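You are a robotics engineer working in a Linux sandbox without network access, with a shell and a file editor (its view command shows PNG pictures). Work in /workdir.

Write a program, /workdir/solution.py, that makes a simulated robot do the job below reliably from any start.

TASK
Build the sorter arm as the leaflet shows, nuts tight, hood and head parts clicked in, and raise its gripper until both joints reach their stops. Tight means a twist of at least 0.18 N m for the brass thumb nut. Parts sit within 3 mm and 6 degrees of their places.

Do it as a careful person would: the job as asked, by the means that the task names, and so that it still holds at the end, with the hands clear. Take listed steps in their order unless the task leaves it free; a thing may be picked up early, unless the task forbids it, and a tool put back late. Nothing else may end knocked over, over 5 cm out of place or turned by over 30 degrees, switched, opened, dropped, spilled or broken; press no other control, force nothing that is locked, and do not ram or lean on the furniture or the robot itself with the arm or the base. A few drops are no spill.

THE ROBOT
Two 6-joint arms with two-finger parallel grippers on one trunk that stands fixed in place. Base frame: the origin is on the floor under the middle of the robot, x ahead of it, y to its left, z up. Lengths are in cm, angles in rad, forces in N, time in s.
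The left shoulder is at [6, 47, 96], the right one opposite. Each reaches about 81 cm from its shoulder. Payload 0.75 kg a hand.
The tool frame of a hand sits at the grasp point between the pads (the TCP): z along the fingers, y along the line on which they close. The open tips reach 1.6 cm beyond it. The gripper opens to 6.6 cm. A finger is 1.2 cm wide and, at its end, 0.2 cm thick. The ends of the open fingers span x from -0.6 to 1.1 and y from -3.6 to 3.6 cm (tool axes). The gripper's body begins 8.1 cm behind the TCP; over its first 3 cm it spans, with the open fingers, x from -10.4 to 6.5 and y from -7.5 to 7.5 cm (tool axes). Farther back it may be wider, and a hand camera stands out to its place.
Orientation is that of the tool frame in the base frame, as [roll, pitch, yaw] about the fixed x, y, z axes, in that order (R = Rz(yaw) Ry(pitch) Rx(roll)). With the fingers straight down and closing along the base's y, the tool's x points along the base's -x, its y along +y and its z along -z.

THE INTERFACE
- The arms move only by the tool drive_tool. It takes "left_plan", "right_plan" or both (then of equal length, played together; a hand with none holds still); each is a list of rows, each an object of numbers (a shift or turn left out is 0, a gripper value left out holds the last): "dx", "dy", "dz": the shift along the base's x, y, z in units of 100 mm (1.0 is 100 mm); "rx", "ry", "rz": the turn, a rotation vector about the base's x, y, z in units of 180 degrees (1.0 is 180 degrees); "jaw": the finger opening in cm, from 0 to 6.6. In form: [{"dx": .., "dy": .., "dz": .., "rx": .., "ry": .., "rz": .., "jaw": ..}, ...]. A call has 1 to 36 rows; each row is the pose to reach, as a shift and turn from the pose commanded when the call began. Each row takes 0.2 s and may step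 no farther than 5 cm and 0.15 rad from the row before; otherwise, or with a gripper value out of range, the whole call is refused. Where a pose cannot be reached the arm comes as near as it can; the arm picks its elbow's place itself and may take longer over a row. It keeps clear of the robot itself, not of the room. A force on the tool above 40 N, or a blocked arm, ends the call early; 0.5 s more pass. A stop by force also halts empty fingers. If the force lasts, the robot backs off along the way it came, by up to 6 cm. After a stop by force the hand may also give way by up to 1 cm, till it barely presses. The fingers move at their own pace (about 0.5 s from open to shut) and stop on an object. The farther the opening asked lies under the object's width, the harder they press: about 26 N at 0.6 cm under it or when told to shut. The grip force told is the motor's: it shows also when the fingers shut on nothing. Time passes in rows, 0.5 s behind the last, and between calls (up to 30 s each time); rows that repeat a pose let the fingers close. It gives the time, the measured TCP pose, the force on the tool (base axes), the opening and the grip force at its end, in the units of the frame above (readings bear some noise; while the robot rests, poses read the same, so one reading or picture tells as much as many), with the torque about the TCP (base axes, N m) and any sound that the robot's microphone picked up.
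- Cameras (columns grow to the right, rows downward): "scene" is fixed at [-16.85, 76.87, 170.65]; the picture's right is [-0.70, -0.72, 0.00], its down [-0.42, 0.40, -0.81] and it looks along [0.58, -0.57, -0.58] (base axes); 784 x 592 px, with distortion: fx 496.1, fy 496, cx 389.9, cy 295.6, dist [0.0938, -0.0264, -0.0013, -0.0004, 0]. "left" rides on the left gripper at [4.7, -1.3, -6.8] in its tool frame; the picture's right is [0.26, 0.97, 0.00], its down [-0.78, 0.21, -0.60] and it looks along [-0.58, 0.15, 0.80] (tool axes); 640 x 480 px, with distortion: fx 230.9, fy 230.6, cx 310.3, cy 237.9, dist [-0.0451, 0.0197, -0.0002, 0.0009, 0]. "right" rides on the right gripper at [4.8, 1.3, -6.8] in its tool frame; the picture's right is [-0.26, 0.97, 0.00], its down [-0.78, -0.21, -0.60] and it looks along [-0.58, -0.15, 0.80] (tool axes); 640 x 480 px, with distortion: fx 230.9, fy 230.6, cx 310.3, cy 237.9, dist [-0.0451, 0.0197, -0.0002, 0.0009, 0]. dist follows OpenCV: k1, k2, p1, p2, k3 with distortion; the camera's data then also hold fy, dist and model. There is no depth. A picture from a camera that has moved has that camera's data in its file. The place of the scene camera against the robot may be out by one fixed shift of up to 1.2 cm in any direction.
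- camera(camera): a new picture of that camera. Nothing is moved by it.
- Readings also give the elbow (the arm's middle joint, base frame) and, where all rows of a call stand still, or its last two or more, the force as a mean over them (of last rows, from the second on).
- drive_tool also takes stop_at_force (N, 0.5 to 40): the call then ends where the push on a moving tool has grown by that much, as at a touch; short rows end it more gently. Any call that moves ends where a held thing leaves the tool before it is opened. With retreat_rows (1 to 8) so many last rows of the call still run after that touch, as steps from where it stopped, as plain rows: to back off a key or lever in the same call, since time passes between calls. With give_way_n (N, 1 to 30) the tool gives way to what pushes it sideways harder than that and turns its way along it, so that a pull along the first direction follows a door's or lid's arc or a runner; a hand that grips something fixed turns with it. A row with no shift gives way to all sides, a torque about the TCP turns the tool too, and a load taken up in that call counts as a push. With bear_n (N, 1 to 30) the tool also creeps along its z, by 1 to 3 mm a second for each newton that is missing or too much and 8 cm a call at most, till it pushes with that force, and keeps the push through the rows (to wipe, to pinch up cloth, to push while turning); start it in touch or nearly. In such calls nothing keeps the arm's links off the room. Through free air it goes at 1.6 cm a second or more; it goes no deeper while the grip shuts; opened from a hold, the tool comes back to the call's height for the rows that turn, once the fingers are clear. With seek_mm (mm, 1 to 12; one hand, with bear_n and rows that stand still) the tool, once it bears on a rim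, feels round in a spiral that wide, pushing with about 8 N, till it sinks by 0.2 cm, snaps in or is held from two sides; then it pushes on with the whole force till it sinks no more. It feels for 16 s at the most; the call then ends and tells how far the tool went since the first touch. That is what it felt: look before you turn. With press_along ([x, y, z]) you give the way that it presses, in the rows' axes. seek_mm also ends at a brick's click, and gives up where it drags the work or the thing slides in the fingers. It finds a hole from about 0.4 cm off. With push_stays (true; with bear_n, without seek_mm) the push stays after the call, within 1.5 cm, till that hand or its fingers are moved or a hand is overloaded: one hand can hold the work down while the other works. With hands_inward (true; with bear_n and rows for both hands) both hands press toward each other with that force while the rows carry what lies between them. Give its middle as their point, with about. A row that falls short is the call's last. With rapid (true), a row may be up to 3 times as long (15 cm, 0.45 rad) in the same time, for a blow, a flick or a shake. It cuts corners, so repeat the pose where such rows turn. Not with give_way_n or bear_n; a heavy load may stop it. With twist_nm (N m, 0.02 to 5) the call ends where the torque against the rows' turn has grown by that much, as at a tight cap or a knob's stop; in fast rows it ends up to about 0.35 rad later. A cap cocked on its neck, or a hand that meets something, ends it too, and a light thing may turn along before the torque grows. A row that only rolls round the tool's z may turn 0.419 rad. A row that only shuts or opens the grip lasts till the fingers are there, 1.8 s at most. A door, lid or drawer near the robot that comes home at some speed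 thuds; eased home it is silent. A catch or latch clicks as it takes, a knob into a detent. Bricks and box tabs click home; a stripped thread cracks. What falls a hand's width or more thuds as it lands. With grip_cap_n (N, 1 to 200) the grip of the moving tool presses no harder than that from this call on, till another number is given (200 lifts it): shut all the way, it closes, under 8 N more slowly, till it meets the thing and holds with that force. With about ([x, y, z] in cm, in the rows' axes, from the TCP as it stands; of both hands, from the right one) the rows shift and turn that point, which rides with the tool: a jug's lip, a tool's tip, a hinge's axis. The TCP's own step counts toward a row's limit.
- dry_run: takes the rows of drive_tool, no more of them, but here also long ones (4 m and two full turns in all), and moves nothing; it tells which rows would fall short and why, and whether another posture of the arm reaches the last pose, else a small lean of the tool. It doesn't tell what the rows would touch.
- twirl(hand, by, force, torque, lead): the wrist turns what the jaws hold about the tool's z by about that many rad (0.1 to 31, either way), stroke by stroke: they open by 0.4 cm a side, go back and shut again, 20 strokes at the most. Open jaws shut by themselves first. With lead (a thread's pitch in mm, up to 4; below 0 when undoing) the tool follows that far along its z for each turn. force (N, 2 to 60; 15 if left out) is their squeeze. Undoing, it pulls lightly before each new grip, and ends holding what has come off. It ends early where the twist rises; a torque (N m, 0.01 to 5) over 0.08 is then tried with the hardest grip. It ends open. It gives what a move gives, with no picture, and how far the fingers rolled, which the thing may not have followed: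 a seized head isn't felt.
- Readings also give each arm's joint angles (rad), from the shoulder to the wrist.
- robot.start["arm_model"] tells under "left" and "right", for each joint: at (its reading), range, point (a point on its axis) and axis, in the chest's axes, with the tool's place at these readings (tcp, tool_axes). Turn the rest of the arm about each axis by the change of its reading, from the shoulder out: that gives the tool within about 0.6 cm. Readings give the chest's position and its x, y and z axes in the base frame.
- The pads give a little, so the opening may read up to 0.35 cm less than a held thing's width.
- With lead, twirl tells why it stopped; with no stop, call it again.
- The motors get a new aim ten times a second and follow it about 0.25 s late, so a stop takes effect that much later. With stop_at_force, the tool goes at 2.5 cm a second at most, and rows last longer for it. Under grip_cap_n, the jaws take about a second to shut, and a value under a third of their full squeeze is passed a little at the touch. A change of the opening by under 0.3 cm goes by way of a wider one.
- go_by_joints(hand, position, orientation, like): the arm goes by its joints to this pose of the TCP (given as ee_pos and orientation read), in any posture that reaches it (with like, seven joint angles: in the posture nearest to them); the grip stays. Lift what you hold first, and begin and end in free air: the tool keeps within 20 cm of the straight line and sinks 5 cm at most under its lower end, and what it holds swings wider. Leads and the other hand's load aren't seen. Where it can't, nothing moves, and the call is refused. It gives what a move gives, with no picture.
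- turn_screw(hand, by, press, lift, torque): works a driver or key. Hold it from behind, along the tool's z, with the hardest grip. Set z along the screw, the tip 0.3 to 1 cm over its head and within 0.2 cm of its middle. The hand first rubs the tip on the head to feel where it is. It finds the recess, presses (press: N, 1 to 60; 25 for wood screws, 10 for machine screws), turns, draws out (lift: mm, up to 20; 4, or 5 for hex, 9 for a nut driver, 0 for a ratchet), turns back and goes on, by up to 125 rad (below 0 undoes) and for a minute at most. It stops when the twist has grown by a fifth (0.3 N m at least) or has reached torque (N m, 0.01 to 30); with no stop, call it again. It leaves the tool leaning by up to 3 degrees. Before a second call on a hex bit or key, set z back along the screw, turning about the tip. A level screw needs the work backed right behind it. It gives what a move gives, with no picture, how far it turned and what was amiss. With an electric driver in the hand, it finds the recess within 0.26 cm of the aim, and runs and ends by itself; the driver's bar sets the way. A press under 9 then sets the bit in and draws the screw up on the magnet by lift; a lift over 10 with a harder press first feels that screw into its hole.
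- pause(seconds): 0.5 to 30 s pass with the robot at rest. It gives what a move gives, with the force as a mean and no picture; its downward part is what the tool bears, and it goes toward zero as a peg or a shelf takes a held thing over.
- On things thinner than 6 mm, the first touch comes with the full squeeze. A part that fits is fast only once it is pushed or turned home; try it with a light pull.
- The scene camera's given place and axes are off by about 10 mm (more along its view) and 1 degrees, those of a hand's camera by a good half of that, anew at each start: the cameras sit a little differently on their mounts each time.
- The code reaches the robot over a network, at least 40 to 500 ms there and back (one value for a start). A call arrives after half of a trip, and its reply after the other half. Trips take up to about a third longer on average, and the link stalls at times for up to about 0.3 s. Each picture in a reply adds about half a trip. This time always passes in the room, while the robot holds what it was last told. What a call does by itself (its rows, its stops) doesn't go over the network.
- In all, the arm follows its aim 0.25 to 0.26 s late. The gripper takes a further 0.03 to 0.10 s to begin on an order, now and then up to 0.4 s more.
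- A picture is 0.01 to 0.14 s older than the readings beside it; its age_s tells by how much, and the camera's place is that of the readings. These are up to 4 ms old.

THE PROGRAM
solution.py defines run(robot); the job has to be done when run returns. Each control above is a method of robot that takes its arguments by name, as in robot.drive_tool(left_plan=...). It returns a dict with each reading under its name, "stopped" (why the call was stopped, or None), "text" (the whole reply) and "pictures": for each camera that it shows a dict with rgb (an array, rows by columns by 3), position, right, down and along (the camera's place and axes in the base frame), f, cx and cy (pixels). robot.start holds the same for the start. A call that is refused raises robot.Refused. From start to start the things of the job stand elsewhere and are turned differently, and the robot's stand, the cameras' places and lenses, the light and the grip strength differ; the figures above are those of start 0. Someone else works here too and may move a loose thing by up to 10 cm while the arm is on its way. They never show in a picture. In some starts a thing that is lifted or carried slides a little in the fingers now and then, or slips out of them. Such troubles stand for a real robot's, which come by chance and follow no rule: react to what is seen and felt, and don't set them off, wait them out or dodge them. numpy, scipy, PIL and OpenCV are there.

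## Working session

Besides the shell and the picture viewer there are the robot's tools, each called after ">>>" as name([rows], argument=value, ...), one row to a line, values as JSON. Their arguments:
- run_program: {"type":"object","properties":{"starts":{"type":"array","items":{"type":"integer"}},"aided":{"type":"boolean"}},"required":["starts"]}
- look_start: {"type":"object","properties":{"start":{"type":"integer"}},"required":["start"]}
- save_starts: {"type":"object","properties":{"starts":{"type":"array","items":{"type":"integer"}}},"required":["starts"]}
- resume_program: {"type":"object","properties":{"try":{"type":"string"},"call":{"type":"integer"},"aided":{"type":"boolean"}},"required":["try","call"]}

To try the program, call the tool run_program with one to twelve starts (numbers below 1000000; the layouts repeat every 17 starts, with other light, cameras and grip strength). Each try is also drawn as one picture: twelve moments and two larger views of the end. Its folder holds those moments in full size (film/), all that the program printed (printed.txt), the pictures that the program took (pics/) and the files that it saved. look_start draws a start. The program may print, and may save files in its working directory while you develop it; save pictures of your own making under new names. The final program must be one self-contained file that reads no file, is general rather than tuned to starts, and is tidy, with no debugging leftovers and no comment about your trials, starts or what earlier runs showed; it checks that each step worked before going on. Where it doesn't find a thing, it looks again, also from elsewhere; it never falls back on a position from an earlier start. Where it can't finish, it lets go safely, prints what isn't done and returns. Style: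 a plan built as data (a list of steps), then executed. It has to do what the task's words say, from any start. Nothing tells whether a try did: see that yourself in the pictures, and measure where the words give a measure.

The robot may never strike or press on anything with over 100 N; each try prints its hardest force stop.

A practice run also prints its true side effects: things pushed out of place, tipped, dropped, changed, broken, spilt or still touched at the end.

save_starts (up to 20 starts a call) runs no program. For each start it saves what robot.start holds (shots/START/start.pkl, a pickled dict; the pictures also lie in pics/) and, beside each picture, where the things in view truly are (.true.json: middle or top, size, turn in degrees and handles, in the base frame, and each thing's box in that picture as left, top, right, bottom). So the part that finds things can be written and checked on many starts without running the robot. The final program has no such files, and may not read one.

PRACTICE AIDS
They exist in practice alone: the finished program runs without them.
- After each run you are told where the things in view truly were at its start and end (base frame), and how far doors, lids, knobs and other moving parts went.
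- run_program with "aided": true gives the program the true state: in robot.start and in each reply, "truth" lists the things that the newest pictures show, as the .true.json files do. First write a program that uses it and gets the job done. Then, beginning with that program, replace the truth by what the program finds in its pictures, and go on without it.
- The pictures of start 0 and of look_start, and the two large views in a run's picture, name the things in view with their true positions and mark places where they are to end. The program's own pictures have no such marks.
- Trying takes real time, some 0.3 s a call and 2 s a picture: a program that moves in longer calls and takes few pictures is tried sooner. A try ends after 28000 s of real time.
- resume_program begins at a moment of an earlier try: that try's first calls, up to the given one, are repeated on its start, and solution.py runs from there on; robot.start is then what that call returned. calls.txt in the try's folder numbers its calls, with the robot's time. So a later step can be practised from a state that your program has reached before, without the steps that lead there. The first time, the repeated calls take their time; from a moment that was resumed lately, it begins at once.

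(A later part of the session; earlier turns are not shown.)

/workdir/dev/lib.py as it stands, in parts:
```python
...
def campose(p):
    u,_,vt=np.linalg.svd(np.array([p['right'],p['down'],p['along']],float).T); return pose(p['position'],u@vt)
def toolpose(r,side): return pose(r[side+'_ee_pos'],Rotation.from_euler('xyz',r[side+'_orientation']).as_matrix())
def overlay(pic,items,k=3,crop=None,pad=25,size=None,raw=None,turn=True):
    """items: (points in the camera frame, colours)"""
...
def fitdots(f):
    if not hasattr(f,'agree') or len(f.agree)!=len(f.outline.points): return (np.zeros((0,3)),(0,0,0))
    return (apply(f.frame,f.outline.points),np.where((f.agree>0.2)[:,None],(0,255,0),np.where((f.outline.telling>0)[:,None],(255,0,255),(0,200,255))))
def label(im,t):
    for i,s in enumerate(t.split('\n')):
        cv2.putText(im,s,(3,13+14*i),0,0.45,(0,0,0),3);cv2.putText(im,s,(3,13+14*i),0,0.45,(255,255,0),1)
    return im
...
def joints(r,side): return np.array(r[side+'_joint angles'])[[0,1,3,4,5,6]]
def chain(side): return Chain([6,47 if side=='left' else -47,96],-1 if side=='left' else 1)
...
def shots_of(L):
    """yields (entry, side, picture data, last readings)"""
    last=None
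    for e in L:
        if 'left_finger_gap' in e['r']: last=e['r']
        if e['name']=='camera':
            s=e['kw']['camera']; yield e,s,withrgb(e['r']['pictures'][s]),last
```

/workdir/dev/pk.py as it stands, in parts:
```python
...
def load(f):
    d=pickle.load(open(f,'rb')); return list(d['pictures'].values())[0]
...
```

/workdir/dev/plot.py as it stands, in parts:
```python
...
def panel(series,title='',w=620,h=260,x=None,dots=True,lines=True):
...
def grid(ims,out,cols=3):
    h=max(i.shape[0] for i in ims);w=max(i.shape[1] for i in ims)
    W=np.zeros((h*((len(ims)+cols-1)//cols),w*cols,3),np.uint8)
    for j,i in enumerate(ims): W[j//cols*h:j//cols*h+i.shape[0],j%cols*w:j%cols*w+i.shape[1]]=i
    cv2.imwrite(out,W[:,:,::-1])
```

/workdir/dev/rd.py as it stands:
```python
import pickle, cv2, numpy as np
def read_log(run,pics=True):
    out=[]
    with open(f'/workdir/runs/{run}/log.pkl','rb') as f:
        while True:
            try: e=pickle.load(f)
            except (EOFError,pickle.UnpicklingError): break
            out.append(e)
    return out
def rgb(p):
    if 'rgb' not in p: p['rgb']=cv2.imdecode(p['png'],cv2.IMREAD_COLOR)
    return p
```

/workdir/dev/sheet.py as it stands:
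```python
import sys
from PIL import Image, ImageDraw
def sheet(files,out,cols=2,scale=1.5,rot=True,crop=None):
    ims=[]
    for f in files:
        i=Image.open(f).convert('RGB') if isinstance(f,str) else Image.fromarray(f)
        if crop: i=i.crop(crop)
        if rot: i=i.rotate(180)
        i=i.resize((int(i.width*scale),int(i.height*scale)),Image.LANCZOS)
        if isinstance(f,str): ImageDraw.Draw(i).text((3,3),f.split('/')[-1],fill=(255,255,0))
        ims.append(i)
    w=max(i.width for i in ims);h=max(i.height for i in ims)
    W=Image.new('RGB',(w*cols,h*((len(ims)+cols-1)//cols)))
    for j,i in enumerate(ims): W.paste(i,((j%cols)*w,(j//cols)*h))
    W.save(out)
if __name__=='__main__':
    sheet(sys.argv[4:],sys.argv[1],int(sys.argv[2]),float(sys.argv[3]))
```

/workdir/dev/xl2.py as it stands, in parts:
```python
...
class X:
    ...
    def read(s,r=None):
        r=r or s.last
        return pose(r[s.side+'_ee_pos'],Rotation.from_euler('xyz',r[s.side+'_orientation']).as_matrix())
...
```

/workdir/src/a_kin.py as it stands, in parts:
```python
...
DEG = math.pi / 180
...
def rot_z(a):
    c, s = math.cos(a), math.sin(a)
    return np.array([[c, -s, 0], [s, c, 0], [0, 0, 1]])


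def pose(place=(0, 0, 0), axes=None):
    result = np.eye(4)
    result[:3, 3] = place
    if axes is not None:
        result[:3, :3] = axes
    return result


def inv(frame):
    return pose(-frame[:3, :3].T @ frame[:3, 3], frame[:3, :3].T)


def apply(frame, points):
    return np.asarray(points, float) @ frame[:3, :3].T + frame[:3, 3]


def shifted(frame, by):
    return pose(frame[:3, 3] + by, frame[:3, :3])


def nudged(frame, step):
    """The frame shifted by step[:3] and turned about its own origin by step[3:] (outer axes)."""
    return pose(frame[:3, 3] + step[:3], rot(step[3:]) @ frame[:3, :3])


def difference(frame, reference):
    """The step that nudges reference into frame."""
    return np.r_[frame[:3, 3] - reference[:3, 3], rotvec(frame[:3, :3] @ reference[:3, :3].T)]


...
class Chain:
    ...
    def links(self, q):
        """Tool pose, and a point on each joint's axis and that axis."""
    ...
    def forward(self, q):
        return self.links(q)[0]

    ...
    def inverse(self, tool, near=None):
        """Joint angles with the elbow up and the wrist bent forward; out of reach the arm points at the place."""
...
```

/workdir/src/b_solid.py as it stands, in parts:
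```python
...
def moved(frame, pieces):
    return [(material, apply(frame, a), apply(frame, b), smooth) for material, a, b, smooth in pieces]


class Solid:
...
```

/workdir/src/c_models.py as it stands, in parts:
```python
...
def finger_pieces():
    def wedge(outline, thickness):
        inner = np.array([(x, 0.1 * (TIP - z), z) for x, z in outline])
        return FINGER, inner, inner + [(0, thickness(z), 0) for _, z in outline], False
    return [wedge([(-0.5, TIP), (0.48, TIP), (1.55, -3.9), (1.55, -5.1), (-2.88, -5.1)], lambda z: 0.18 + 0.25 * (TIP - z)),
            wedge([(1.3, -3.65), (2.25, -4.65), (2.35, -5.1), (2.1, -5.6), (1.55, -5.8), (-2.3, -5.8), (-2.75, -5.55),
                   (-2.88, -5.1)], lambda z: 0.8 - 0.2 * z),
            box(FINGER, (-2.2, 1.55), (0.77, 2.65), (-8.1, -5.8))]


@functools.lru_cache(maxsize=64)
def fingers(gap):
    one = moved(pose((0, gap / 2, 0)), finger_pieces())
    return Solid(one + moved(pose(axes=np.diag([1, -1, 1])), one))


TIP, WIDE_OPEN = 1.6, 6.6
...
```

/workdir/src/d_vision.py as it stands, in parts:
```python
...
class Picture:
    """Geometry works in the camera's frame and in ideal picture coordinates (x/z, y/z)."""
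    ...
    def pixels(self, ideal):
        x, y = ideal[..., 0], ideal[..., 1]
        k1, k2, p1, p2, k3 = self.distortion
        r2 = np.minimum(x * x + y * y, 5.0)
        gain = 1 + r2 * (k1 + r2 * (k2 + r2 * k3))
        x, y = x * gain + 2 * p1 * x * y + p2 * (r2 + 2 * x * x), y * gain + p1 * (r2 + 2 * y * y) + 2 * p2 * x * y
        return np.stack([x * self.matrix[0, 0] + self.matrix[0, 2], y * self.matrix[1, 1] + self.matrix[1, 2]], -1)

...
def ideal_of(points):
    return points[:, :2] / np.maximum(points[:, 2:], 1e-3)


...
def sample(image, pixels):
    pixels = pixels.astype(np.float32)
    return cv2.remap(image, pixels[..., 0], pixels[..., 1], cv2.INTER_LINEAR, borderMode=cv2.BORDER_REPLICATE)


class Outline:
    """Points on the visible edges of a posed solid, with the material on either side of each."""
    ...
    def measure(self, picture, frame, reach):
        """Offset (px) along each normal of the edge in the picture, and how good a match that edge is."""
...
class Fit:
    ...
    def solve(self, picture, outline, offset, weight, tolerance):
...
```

View /workdir/v/a.png

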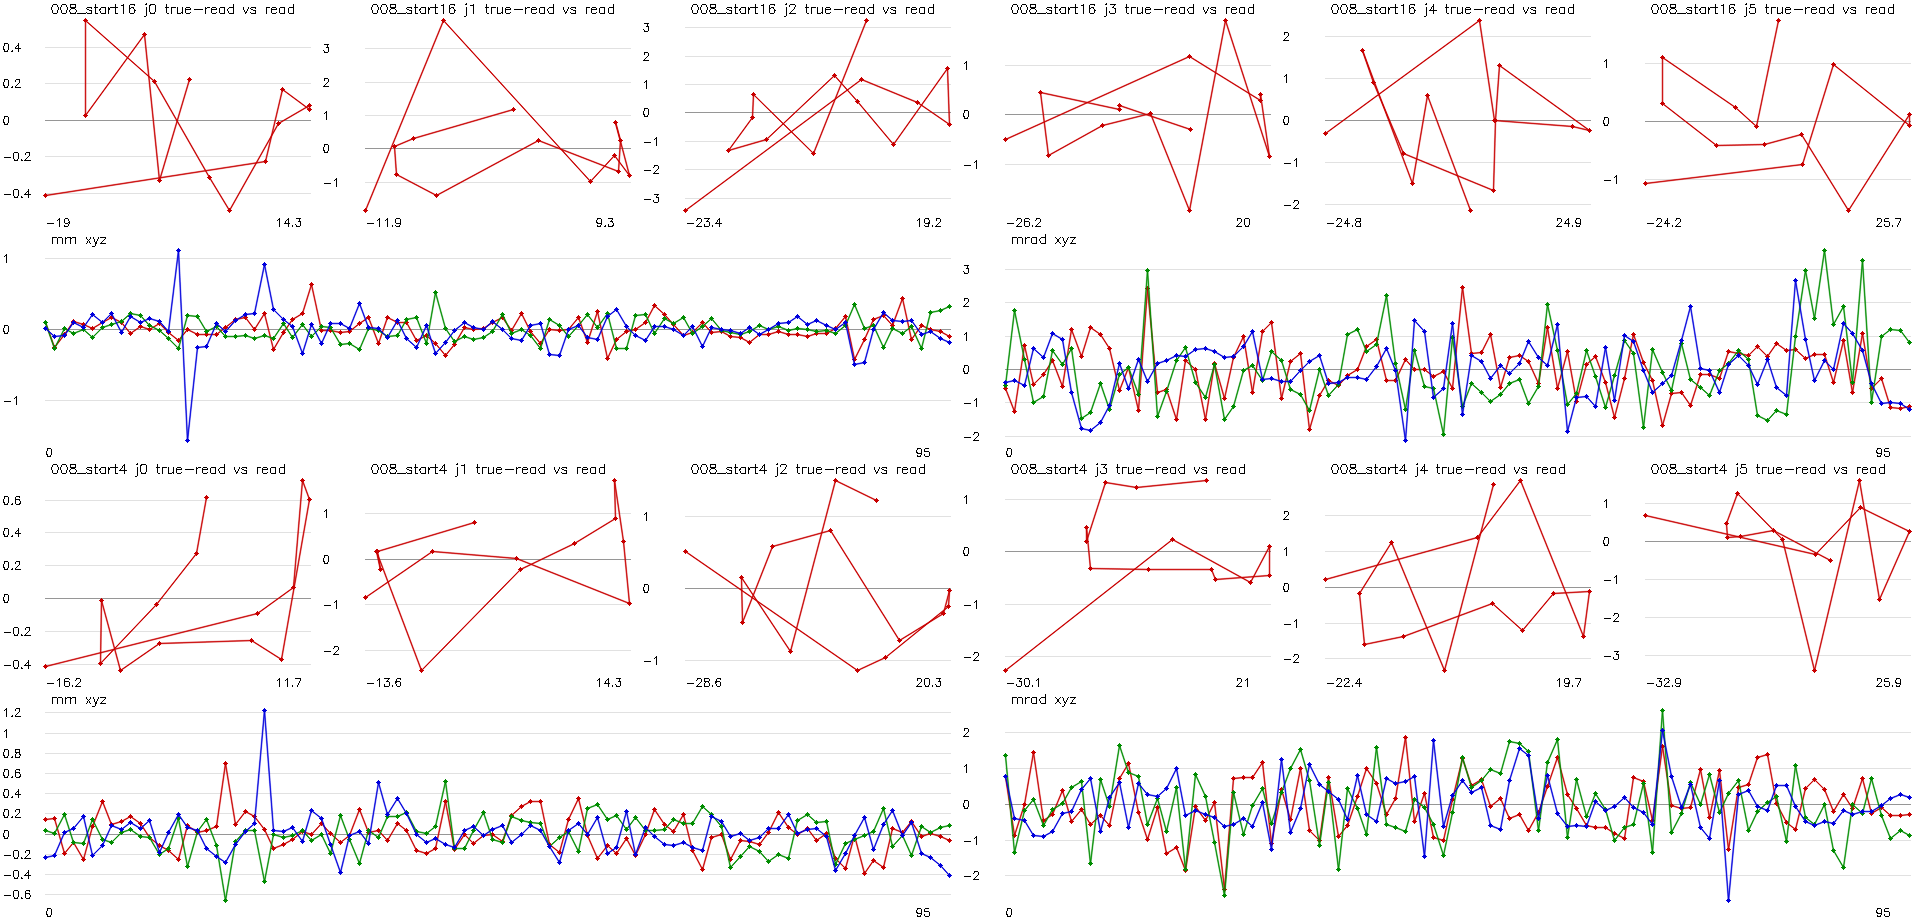

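```bash
cd /workdir && cd dev && cat > err2.py <<'E'
from lib import *
from scipy.optimize import least_squares
par,frames=pickle.load(open('basefit2.pkl','rb')); M=pickle.load(open('mount16.pkl','rb'))
B=pose([36.5,6.1,75],rot_z(-90*DEG))
def lever(ch,q):
    T,P,A=ch.links(q); el,wr=P[2],P[3]; tcp=T[:3,3]
    ms=[(0.8,(P[0]+el)/2,2),(0.9,(el+wr)/2,3),(0.9,(wr+tcp)/2-T[:3,0]*1.5,6)]
    return np.array([sum(m*np.cross(c-P[j],(0,0,-1))@A[j] for m,c,k in ms if j<k) for j in range(6)])/100*9.81
for s,idx in (('left',range(11)),('right',range(11,21))):
    ch=chain(s); Q=[];TT=[]
    for i in idx:
        d=pickle.load(open(f'../runs/005_start16/b{i:02d}.pkl','rb'))['state']
        Q.append(ch.inverse(toolpose(d,s),joints(d,s)));TT.append(B@inv(frames[i])@inv(M[s]))
    G=[lever(ch,q) for q in Q]
    for name,sig in (('off+tool',[.05]*6+[.3]*3+[.01]*3+[1e-5]*6+[.05]*3+[.001]*3),('+sag',[.05]*6+[.3]*3+[.01]*3+[.01]*6+[.05]*3+[.001]*3),('+base',[.05]*6+[.3]*3+[.01]*3+[.01]*6+[.5]*3+[.01]*3)):
        def res(x):
            return np.concatenate([difference(T,nudged(pose(ch.shoulder),x[18:24])@pose(-ch.shoulder)@ch.forward(q+x[:6]+x[12:18]*g)@nudged(pose(),x[6:12]))*[1,1,1,20,20,20] for q,T,g in zip(Q,TT,G)]+[x/sig*.05])
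        o=least_squares(res,np.zeros(24)); r=res(o.x)[:-24].reshape(-1,6); x=o.x
        print(s,name,'off',x[:6]/DEG,'tool',x[6:9],x[9:12]/DEG,'sag',x[12:18]*1000,'base',x[18:21],x[21:]/DEG,'\n   rms',np.sqrt((r**2).mean(0))/[1,1,1,20*DEG,20*DEG,20*DEG])
E
python err2.py
```

```text
left off+tool off [ 0.53  0.27 -0.14 -0.04 -1.44 -3.57] tool [ 0.59 -0.02  0.02] [-0.16 -0.12  0.14] sag [-0. -0. -0.  0. -0. -0.] base [-0.26  0.12 -0.13] [ 0.04 -0.01 -0.  ] 
   rms [0.1  0.09 0.04 0.16 0.29 0.16]
left +sag off [ 0.55  0.58 -0.6  -0.05 -1.44 -3.56] tool [ 0.55 -0.01  0.01] [-0.16 -0.24  0.14] sag [ 0.   -0.62  2.16  8.97 -0.89 -0.  ] base [-0.26  0.13 -0.1 ] [ 0.02 -0.01 -0.  ] 
   rms [0.09 0.08 0.05 0.17 0.28 0.13]
left +base off [ 0.13  0.68 -0.74  0.04 -1.11 -3.93] tool [ 0.48  0.04 -0.17] [ 0.01 -0.1   0.16] sag [ 0.   -0.79 -0.85 -1.46 -1.94  0.1 ] base [-0.72  0.12 -0.42] [ 0.38  0.13 -0.01] 
   rms [0.07 0.02 0.02 0.11 0.28 0.11]
right off+tool off [ 1.24  0.67 -0.33 -3.29 -0.9   2.84] tool [0.48 0.08 0.04] [ 0.07 -0.    0.11] sag [ 0. -0. -0.  0.  0. -0.] base [-0.08  0.01 -0.11] [-0.03 -0.06  0.  ] 
   rms [0.06 0.06 0.05 0.19 0.15 0.13]
right +sag off [ 1.26  1.22 -0.43 -3.32 -0.85  2.86] tool [0.45 0.08 0.05] [ 0.05 -0.04  0.11] sag [ 0.   -0.99  0.1   3.24  1.32 -0.26] base [-0.1  -0.01 -0.09] [-0.02 -0.05  0.  ] 
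   rms [0.06 0.06 0.04 0.18 0.17 0.11]
right +base off [ 0.82 -0.21  0.28 -3.32 -0.55  2.45] tool [ 0.42  0.03 -0.21] [-0.07  0.19  0.1 ] sag [-0.    0.16 -2.02 -3.46 -0.77 -0.09] base [-0.34  0.37 -0.86] [-0.21 -0.02  0.03] 
   rms [0.03 0.03 0.03 0.13 0.1  0.08]
```

```bash
cd /workdir/dev && cat > fing2.py <<'E'
from lib import *
ims=[];D=[]
for n in range(17):
    r=pickle.load(open(f'../shots/{n}/start.pkl','rb'))
    for s in ('left','right'):
        p=r['pictures'][s]; pic=Picture(p,(0.11,0.16)); M=inv(toolpose(r,s))@campose(p); F=fingers(round(r[s+'_finger_gap'],1))
        fs=[Fit(pic,F,inv(shifted(M,(dx-0.45,0,dz))),inv(M),[.6,.6,.6,.01,.01,.01],search=30,reaches=(10,8,5,3,2)) for dx in(0,) for dz in (-.6,0,.6)]
        f=max(fs,key=lambda f:f.score); d=difference(inv(f.frame),M); D.append(d); print(n,s,d[:3],d[3:]/DEG,round(f.score,2),p['f'])
        if n<6: ims.append(label(overlay(pic,[fitdots(f)],k=1,crop=(0,120,640,480),turn=False),f'{n} {s} {f.score:.2f}'))
print(np.mean(D,0),np.std(D,0))
grid(ims,'../v/a.png',3)
E
python fing2.py
```

```text
0 left [ 0.17 -0.51 -1.14] [0.97 0.99 1.24] 0.56 230.9
0 right [-0.4   0.41 -0.23] [0.54 1.18 0.16] 0.61 230.9
1 left [-1.07  0.17 -0.29] [-1.32  0.82  0.11] 0.65 230.9
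1 right [-0.06 -0.05 -1.37] [ 0.19 -0.32  0.14] 0.56 230.9
2 left [-0.93 -0.07  0.49] [ 0.51  0.91 -1.29] 0.56 230.9
2 right [-0.27 -0.39 -0.96] [-1.4   1.7  -1.71] 0.55 230.9
3 left [-1.01 -0.19 -0.1 ] [-0.74  1.08 -1.24] 0.69 230.9
3 right [-1.34  0.57  0.04] [1.21 1.05 0.33] 0.7 230.9
4 left [-1.12 -0.04 -0.25] [-0.09  0.24 -0.33] 0.64 230.9
4 right [-0.95 -0.59  0.63] [1.12 1.45 0.16] 0.74 230.9
5 left [-0.62 -0.46 -0.2 ] [-0.97  1.15 -0.3 ] 0.61 230.9
5 right [-0.48 -0.41 -0.57] [-0.77  1.26 -1.32] 0.62 230.9
6 left [-0.47 -0.    0.12] [-1.08  1.77 -0.46] 0.74 230.9
6 right [-0.32 -0.13 -0.25] [-1.15  1.21 -0.51] 0.6 230.9
7 left [-0.07 -0.34 -0.35] [-0.97  1.78 -0.71] 0.7 230.9
7 right [-1.05  0.17  0.72] [-1.02  1.39 -0.18] 0.75 230.9
8 left [-0.78 -0.45  0.47] [-1.08  1.12  0.13] 0.69 230.9
8 right [-0.79  0.15  0.73] [0.87 1.57 0.74] 0.73 230.9
9 left [-0.66  0.78 -0.24] [-0.33  0.38  0.96] 0.54 230.9
9 right [-0.95 -0.4  -0.2 ] [-0.75 -0.33  0.4 ] 0.65 230.9
10 left [ 0.64 -0.15 -0.29] [ 0.15  0.54 -0.31] 0.58 230.9
10 right [-1.1   0.1   0.32] [0.8  1.29 0.59] 0.73 230.9
11 left [-0.59 -0.4  -0.37] [-2.29  1.37 -2.13] 0.6 230.9
11 right [-0.02 -0.2  -0.46] [-1.1   2.2   0.37] 0.62 230.9
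12 left [-0.96 -0.54  0.98] [-1.09  1.18 -0.98] 0.75 230.9
12 right [-0.49  0.15 -0.2 ] [ 0.54  1.37 -0.21] 0.62 230.9
13 left [-0.31  0.27 -0.26] [1.2  1.3  0.27] 0.62 230.9
13 right [-0.19 -0.08 -0.59] [-1.26  1.68 -0.99] 0.62 230.9
14 left [ 0.25  0.38 -0.36] [0.94 0.8  0.25] 0.62 230.9
14 right [-1.21  0.33  0.31] [0.74 1.   1.32] 0.79 230.9
15 left [-0.03  0.28 -0.24] [ 1.37  1.41 -0.37] 0.66 230.9
15 right [-0.13 -1.01  0.18] [ 0.12 -0.03  0.21] 0.58 230.9
16 left [-0.6  -0.28  0.11] [-1.04  1.73 -1.77] 0.59 230.9
16 right [-0.82 -0.31 -0.19] [-0.8   1.37 -1.11] 0.63 230.9
[-0.55 -0.1  -0.12 -0.    0.02 -0.  ] [0.47 0.37 0.51 0.02 0.01 0.01]
```

View /workdir/v/a.png

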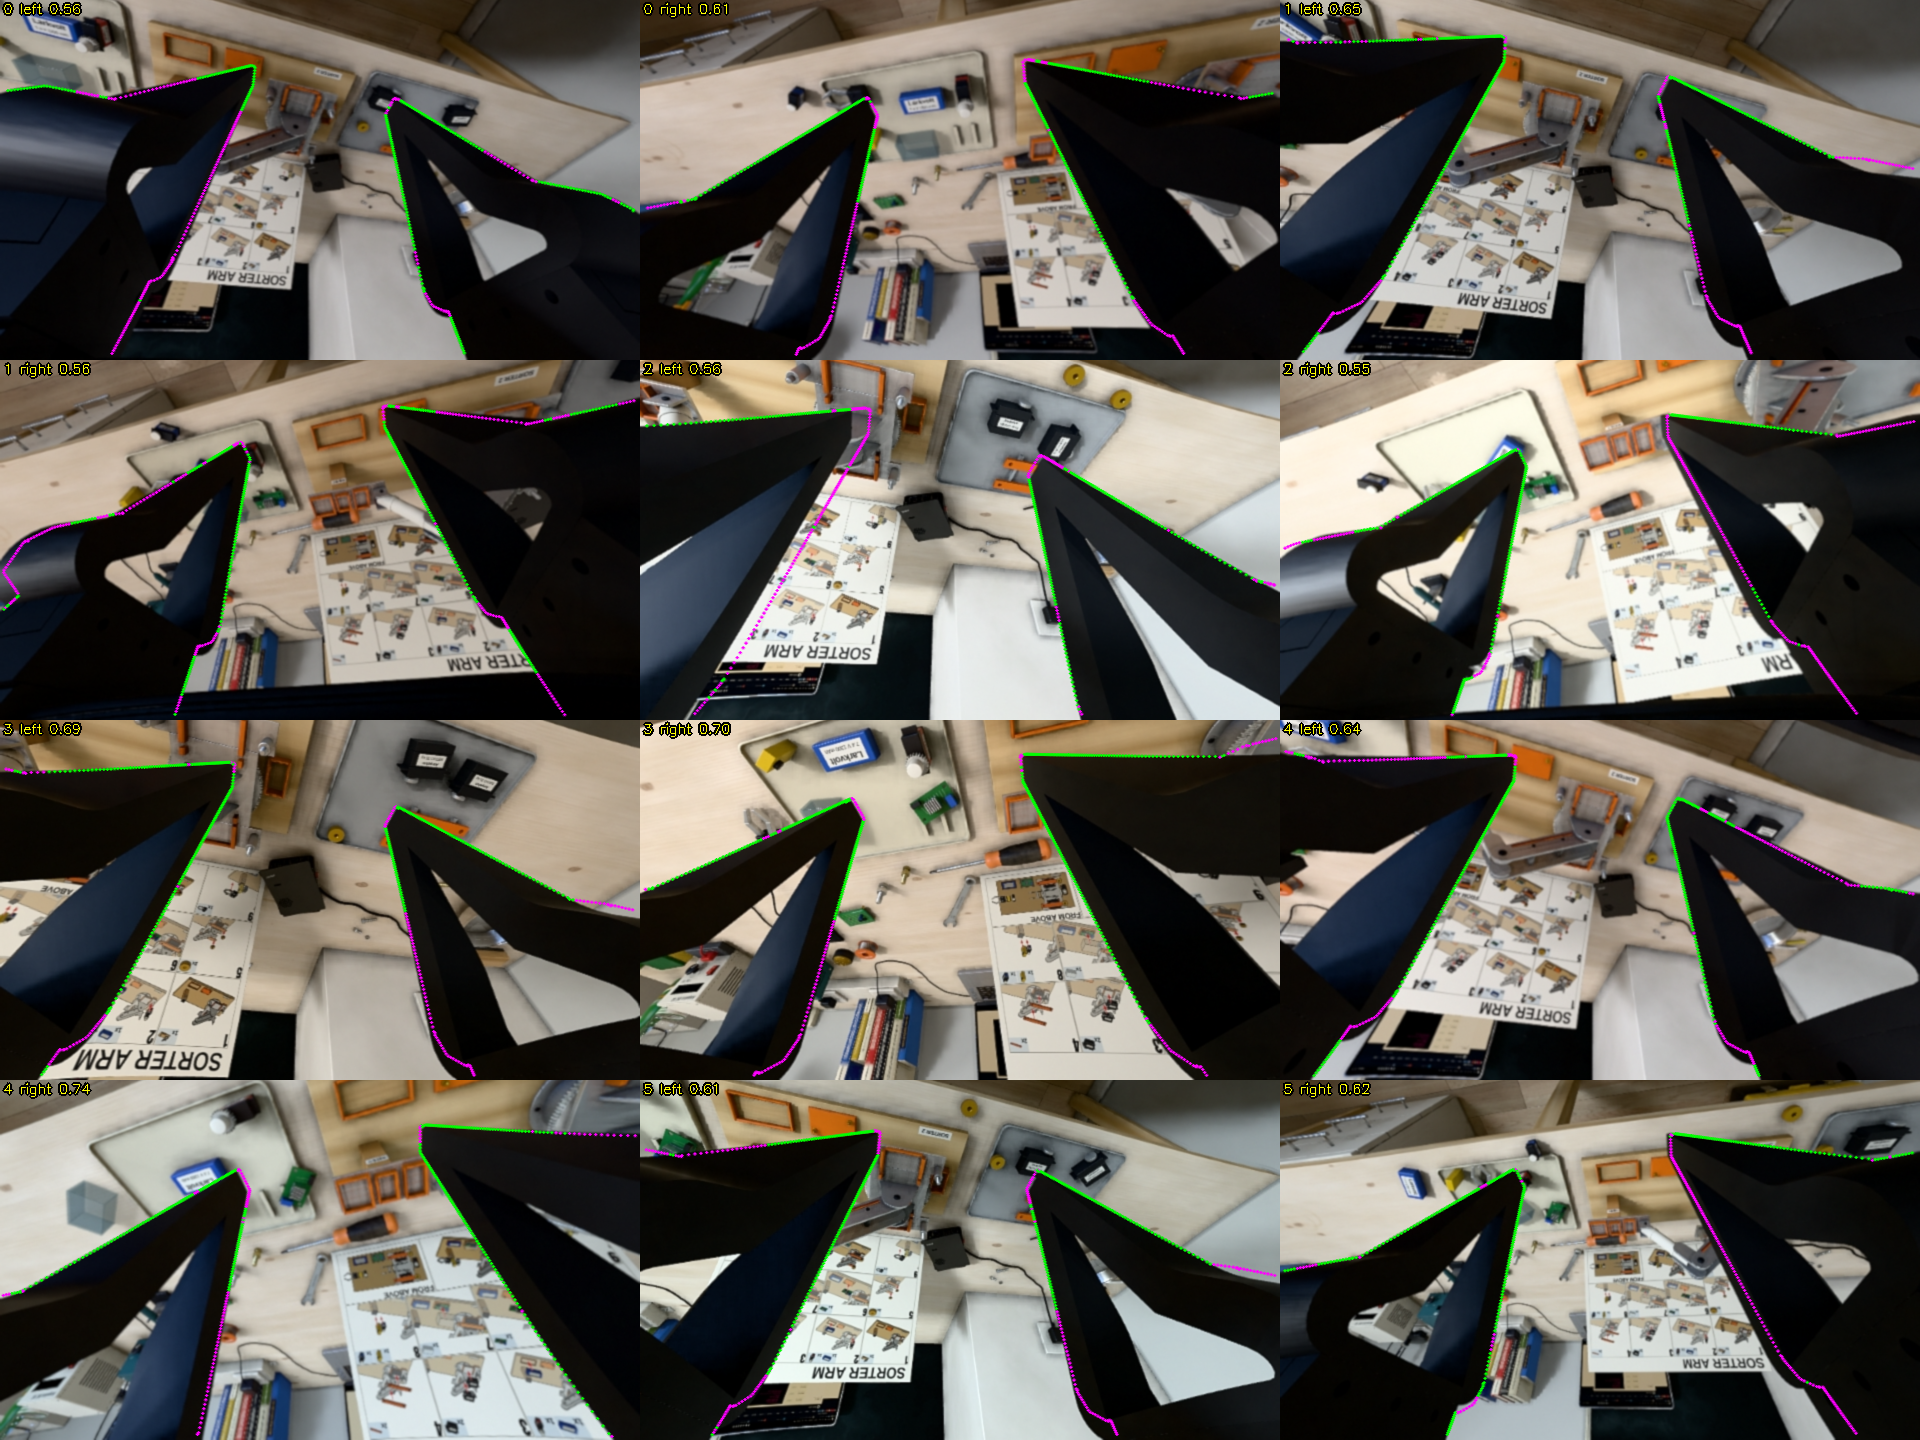

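```bash
cd /workdir/dev && cat > fing3.py <<'E'
from lib import *
P=dict(ty=0.0,sl=0.1,t0=0.0,t1=0.98,bx=-2.38,px=2.05,o0=0.18,o1=0.25,bc=2.1,bz=-5.1,br=0.75,b0=1.85,b1=0.2,k0=-1.7,k1=2.05,ky=2.65,cz=-5.1)
def one(p):
    def wedge(outline, thickness):
        inner = np.array([(x, p['ty']+p['sl'] * (TIP - z), z) for x, z in outline])
        return FINGER, inner, inner + [(0, thickness(z), 0) for _, z in outline], False
    arc=[(p['bc']+p['br']*math.cos(a),p['bz']+p['br']*math.sin(a)) for a in np.array([45,15,-15,-50,-90])*DEG]
    return [wedge([(p['t0'],TIP),(p['t1'],TIP),(p['px'],-3.9),(2.0,-5.8),(-1.8,-5.8),(p['bx']+0.15,-5.55),(p['bx'],-5.1)],lambda z:p['o0']+p['o1']*(TIP-z)),
        wedge([(arc[0][0]-1,arc[0][1]+1)]+arc,lambda z:p['b0']+p['b1']*(-5.1-z)),
        box(FINGER,(p['k0'],p['k1']),(0.77,p['ky']),(-8.1,-5.8))]
def make(p,gap):
    a=moved(pose((0,gap/2,0)),one(p)); return a+moved(pose(axes=np.diag([1,-1,1])),a)
groups=[]
for n in range(17):
    r=pickle.load(open(f'../shots/{n}/start.pkl','rb'))
    for s in ('left','right'):
        p=r['pictures'][s]; groups.append(dict(M=inv(toolpose(r,s))@campose(p),views=[(Picture(p,(0.11,0.16)),6.6)]))
for run in ('007_start16','007_start4'):
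    for side in ('left','right'):
        v=[(Picture(p,(0.11,0.16)),last[s+'_finger_gap'],inv(toolpose(last,s))@campose(p)) for e,s,p,last in shots_of(read_log(run)) if s==side and e['tag'].startswith('jaw')]
        groups.append(dict(M=v[0][2],views=[(a,round(b,1)) for a,b,c in v]))
S=Solid(make(P,6.6))
for g in groups:
    M=g['M']
    fs=[Fit(g['views'][0][0],S,inv(shifted(M,(dx,0,dz))),inv(M),[.6,.6,.6,.005,.005,.005],search=36,reaches=(12,10,8,5,3)) for dx in(-.4,.4) for dz in (-.7,0,.7)]
    g['frame']=max(fs,key=lambda f:f.score).frame
names=[n for n in P if n not in('cz',)]; p0=np.array([P[n] for n in names])
for it,reach in enumerate([8,8,6,6,5,4,4,3,3,3,2,2,2]):
    A=np.eye(len(names))/0.2**2; b=(p0-np.array([P[n] for n in names]))/0.2**2; back=[];rs=[]
    S={gap:Solid(make(P,gap)) for g in groups for _,gap in g['views']}
    dC=np.array([(np.concatenate([np.r_[p[1],p[2]] for p in make({**P,n:P[n]+1e-3},6.6)])-S[6.6].corners)/1e-3 for n in names])
    for g in groups:
        W=np.diag(1/np.array([.45]*3+[.006]*3)**2); d0=difference(g['frame']@g['M'],pose()); H=W.copy(); gg=-W@d0; B=np.zeros((6,len(names)))
        for pic,gap in g['views']:
            o=Outline(pic,S[gap],g['frame'],(),4); off,q=o.measure(pic,g['frame'],reach)
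            Pc=apply(g['frame'],o.points); al=(ideal_of(Pc)*o.normal).sum(1); rate=np.c_[o.normal,-al]*(pic.focal/Pc[:,2:]); Jv=np.c_[rate,np.cross(Pc,rate)]; e=S[gap].edges[o.edge]
            dP=dC[:,e[:,0]]*(1-o.share)[:,None]+dC[:,e[:,1]]*o.share[:,None]; Jp=np.einsum('knj,nj->nk',dP,rate@g['frame'][:3,:3])
            w=0.1*q/(1+(off/(0.4*reach))**2)**2; rs.append(off[q>.3]); H+=(Jv.T*w)@Jv; B+=(Jv.T*w)@Jp; gg+=(Jv.T*w)@off; A+=(Jp.T*w)@Jp; b+=(Jp.T*w)@off
        Hi=np.linalg.inv(H); A-=B.T@Hi@B; b-=B.T@Hi@gg; back.append((Hi,B,gg))
    d=np.linalg.solve(A,b)
    for n,x in zip(names,d): P[n]+=x
    for g,(Hi,B,gg) in zip(groups,back): g['frame']=nudged(pose(),Hi@(gg-B@d))@g['frame']
    print(it,np.median(abs(np.concatenate(rs))).round(2),len(np.concatenate(rs)),end=' | ')
print('\n',{k:round(float(v),3) for k,v in P.items()})
D=np.array([difference(inv(g['frame']),g['M']) for g in groups]); print(D.mean(0)*[1,1,1,57,57,57],D.std(0)*[1,1,1,57,57,57]); print(D[-4:]*[1,1,1,57,57,57],D[8:10]*[1,1,1,57,57,57])
ims=[]
for g,k in [(groups[i],0) for i in (0,3,4,10,20,21)]+[(groups[-4],2),(groups[-3],3),(groups[-1],4)]:
    pic,gap=g['views'][k]; f=Fit(pic,Solid(make(P,gap)),g['frame'],pose(),[1e-3]*3+[1e-5]*3,reaches=(2,))
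    ims.append(label(overlay(pic,[fitdots(f)],k=1,crop=(0,120,640,480),turn=False),f'{f.score:.2f}'))
grid(ims,'../v/a.png',3)
E
python fing3.py
```

```text
0 0.82 15781 | 1 0.36 16140 | 2 0.31 16113 | 3 0.26 16188 | 4 0.24 16112 | 5 0.22 16023 | 6 0.22 16038 | 7 0.21 15801 | 8 0.21 15799 | 9 0.21 15787 | 10 0.2 15395 | 11 0.2 15408 | 12 0.2 15415 | 
 {'ty': -0.01, 'sl': 0.101, 't0': 0.029, 't1': 1.027, 'bx': -2.409, 'px': 2.159, 'o0': 0.165, 'o1': 0.318, 'bc': 2.081, 'bz': -4.872, 'br': 0.862, 'b0': 1.861, 'b1': 0.012, 'k0': -1.714, 'k1': 2.082, 'ky': 2.592, 'cz': -5.1}
[ 0.1  -0.02  0.11 -0.02  0.02 -0.01] [0.48 0.35 0.6  0.2  0.14 0.28]
[[ 0.52  0.22 -0.65 -0.17  0.13  0.06]
 [ 0.02  0.2  -0.45  0.18 -0.02  0.02]
 [-0.6   0.   -0.08  0.    0.14 -0.07]
 [-0.31 -0.74  0.91  0.08  0.27 -0.21]] [[-0.59  0.02 -0.04  0.07  0.12 -0.08]
 [-0.3  -0.73  0.94  0.15  0.17 -0.18]]
```

View /workdir/v/a.png

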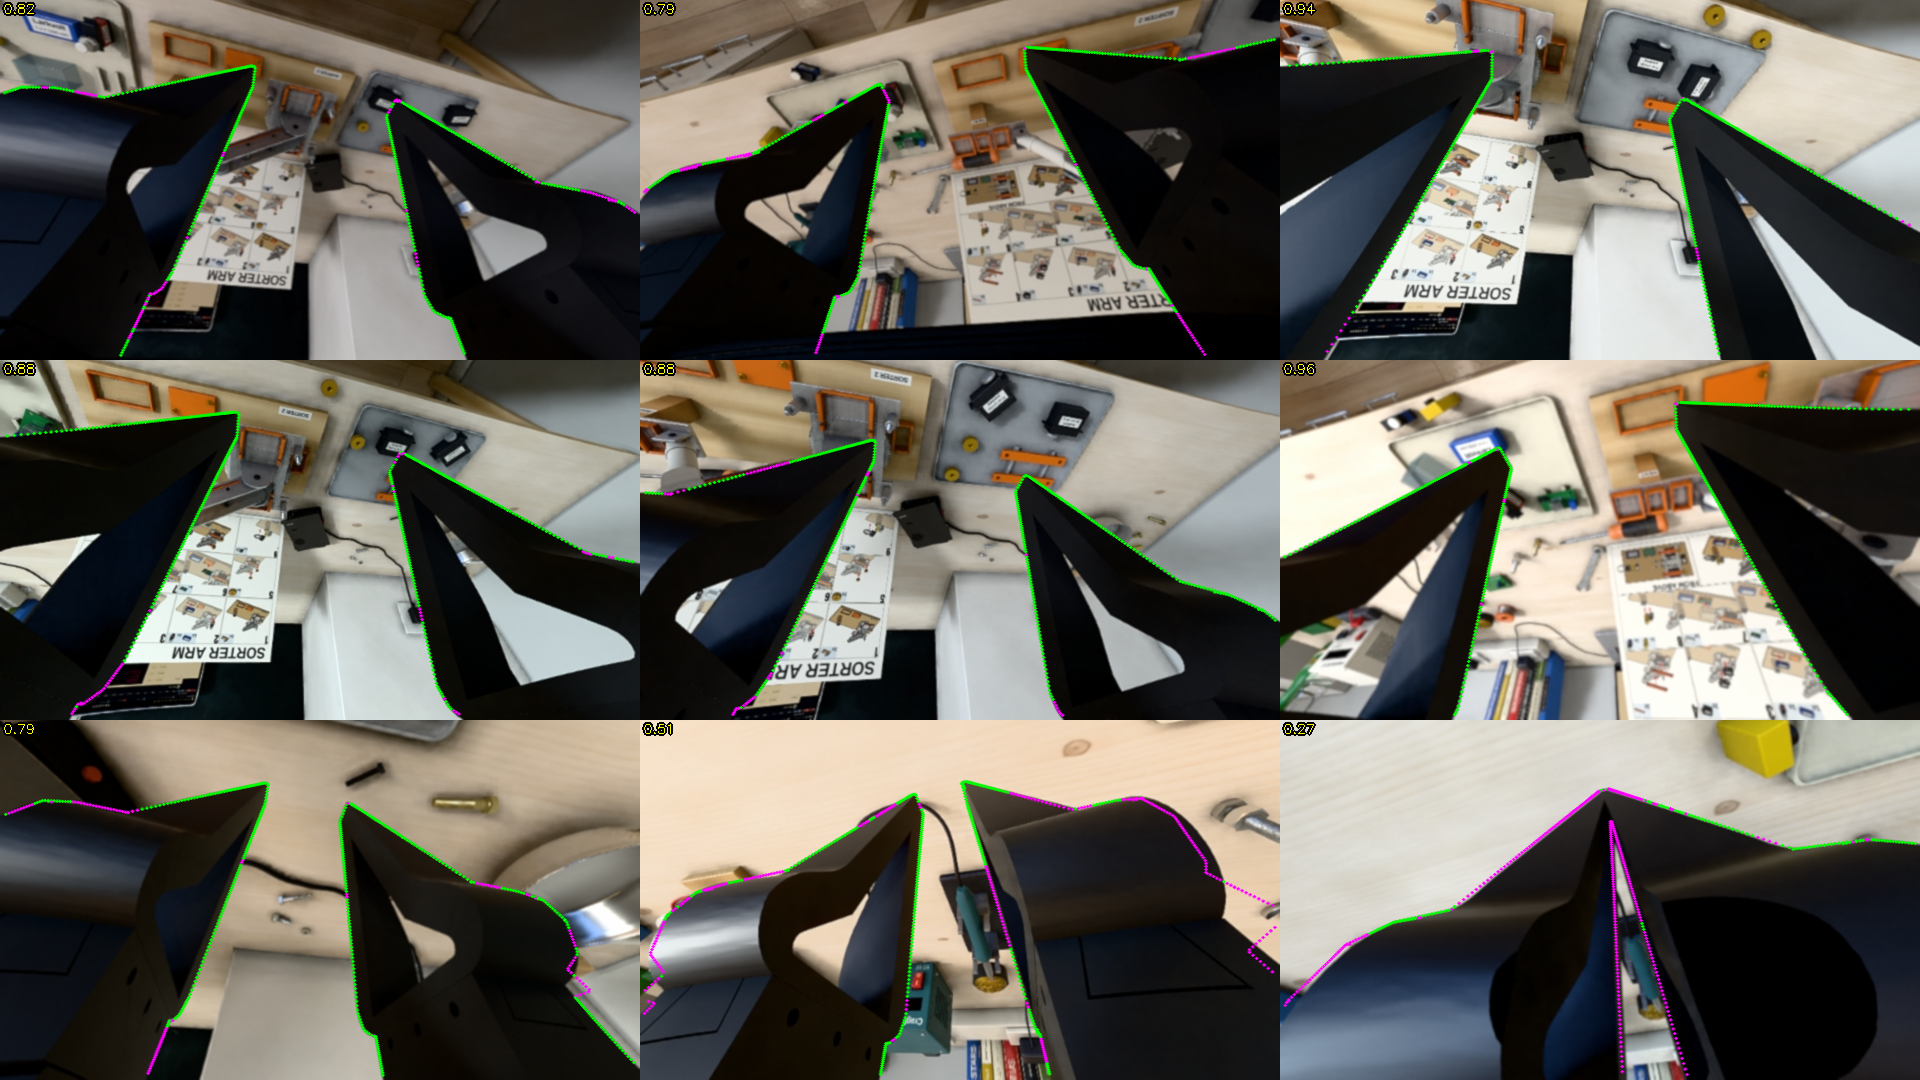

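```bash
cd /workdir/dev && python - <<'E'
s=open('/workdir/src/c_models.py').read()
a=s.index("    return [wedge([(-0.5"); b=s.index("@functools")
s=s[:a]+'''    return [wedge([(0.03, TIP), (1.03, TIP), (2.16, -3.9), (-2.41, -5.1)], lambda z: 0.165 + 0.318 * (TIP - z)),
            wedge([(1.9, -3.55), (2.69, -4.26), (2.93, -4.7), (2.93, -5.1), (2.64, -5.55), (2.08, -5.75), (-1.8, -5.8),
                   (-2.26, -5.55), (-2.41, -5.1)], lambda z: 1.87),
            box(FINGER, (-1.71, 2.08), (0.76, 2.6), (-8.1, -5.8))]


'''+s[b:]
open('/workdir/src/c_models.py','w').write(s)
E
cat > an6.py <<'E'
from lib import *
ims=[]
for run in ('008_start16','008_start4'):
    L=read_log(run); ch=chain('left'); cmd=None; C=[];Q=[];D=[]
    for e in L:
        if e['name']=='go_by_joints' and e['kw']['hand']=='left': cmd=pose(e['kw']['position'],Rotation.from_euler('xyz',e['kw']['orientation']).as_matrix())
        if e['name']=='drive_tool':
            r=e['kw']['left_plan'][-1]; cmd=nudged(cmd,np.r_[np.array([r['dx'],r['dy'],r['dz']])*10,np.array([r['rx'],r['ry'],r['rz']])*np.pi])
            T=toolpose(e['r'],'left'); C.append(ch.inverse(cmd)); Q.append(ch.inverse(T)); D.append(difference(T,cmd))
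    C=np.array(C)[2:];Q=np.array(Q)[2:];D=np.array(D)[2:]; c0=C[1]
    for j in (0,1,2,3,4,5): ims.append(panel([np.clip((C[:,j]-c0[j])*1000,-45,45),np.clip((Q[:,j]-c0[j])*1000,-45,45)],f'{run} j{j}',w=640,h=230))
grid(ims,'../v/a.png',3)
E
python an6.py
```

```text
(no output)
```

View /workdir/v/a.png

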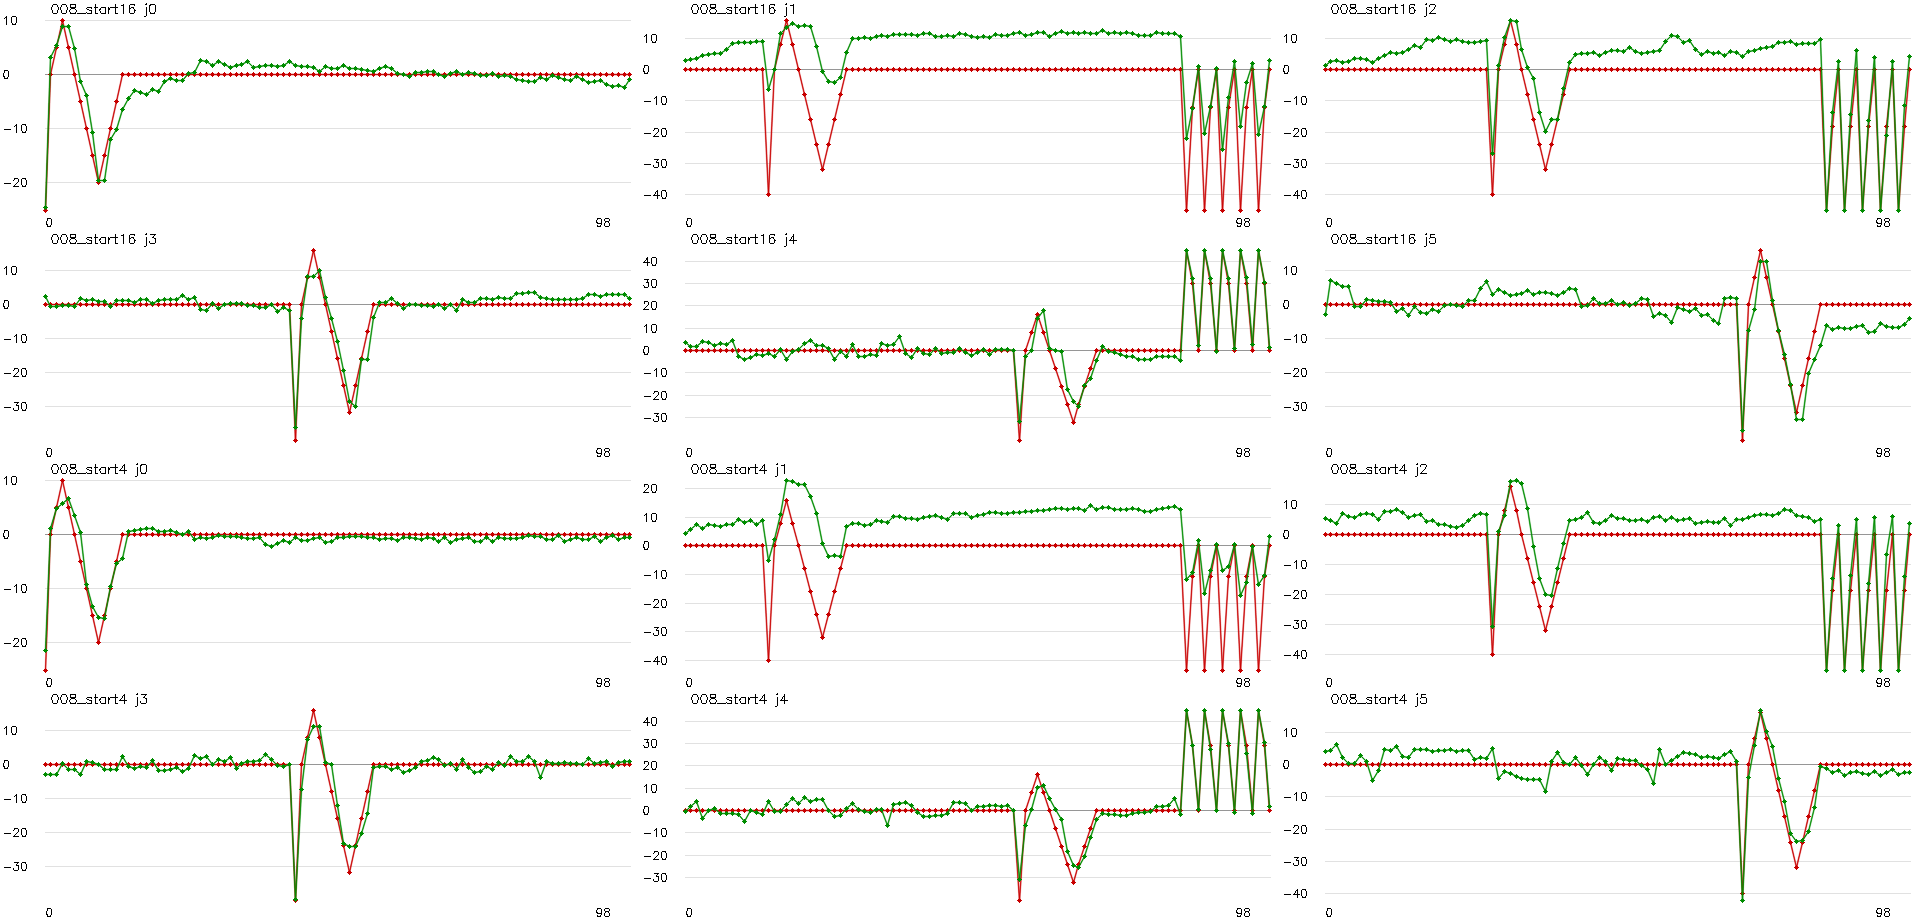

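```bash
cd /workdir/dev && cat > body1.py <<'E'
from lib import *
ims=[]
for run in ('007_start16',):
  for e,s,p,last in shots_of(read_log(run)):
    if e['tag']!='cross': continue
    pic=Picture(p,(0.11,0.16)); TL=toolpose(last,'left'); C=campose(p); F=inv(C)@TL
    # rectify on the vertical plane through the left tool, facing the camera
    n=np.array([0,1.,0]); U,V=np.meshgrid(np.linspace(-16,16,640),np.linspace(-24,4,560))
    P=TL[:3,3]+U.reshape(-1,1)*[1,0,0]+V.reshape(-1,1)*[0,0,-1]
    im=sample(pic.rgb,pic.pixels(ideal_of(apply(inv(C),P))).reshape(560,640,2)); im=(255*(im/255)**0.45).astype('u1')
    im[::40,::4]=(255,0,0); im[::4,::40]=(255,0,0)
    ims.append(label(im,f'cam {(inv(TL)@C)[:3,3].round(0)}'))
grid([ims[i] for i in (0,2,4,1,3,5)],'../v/a.png',3)
E
python body1.py
```

```text
(no output)
```

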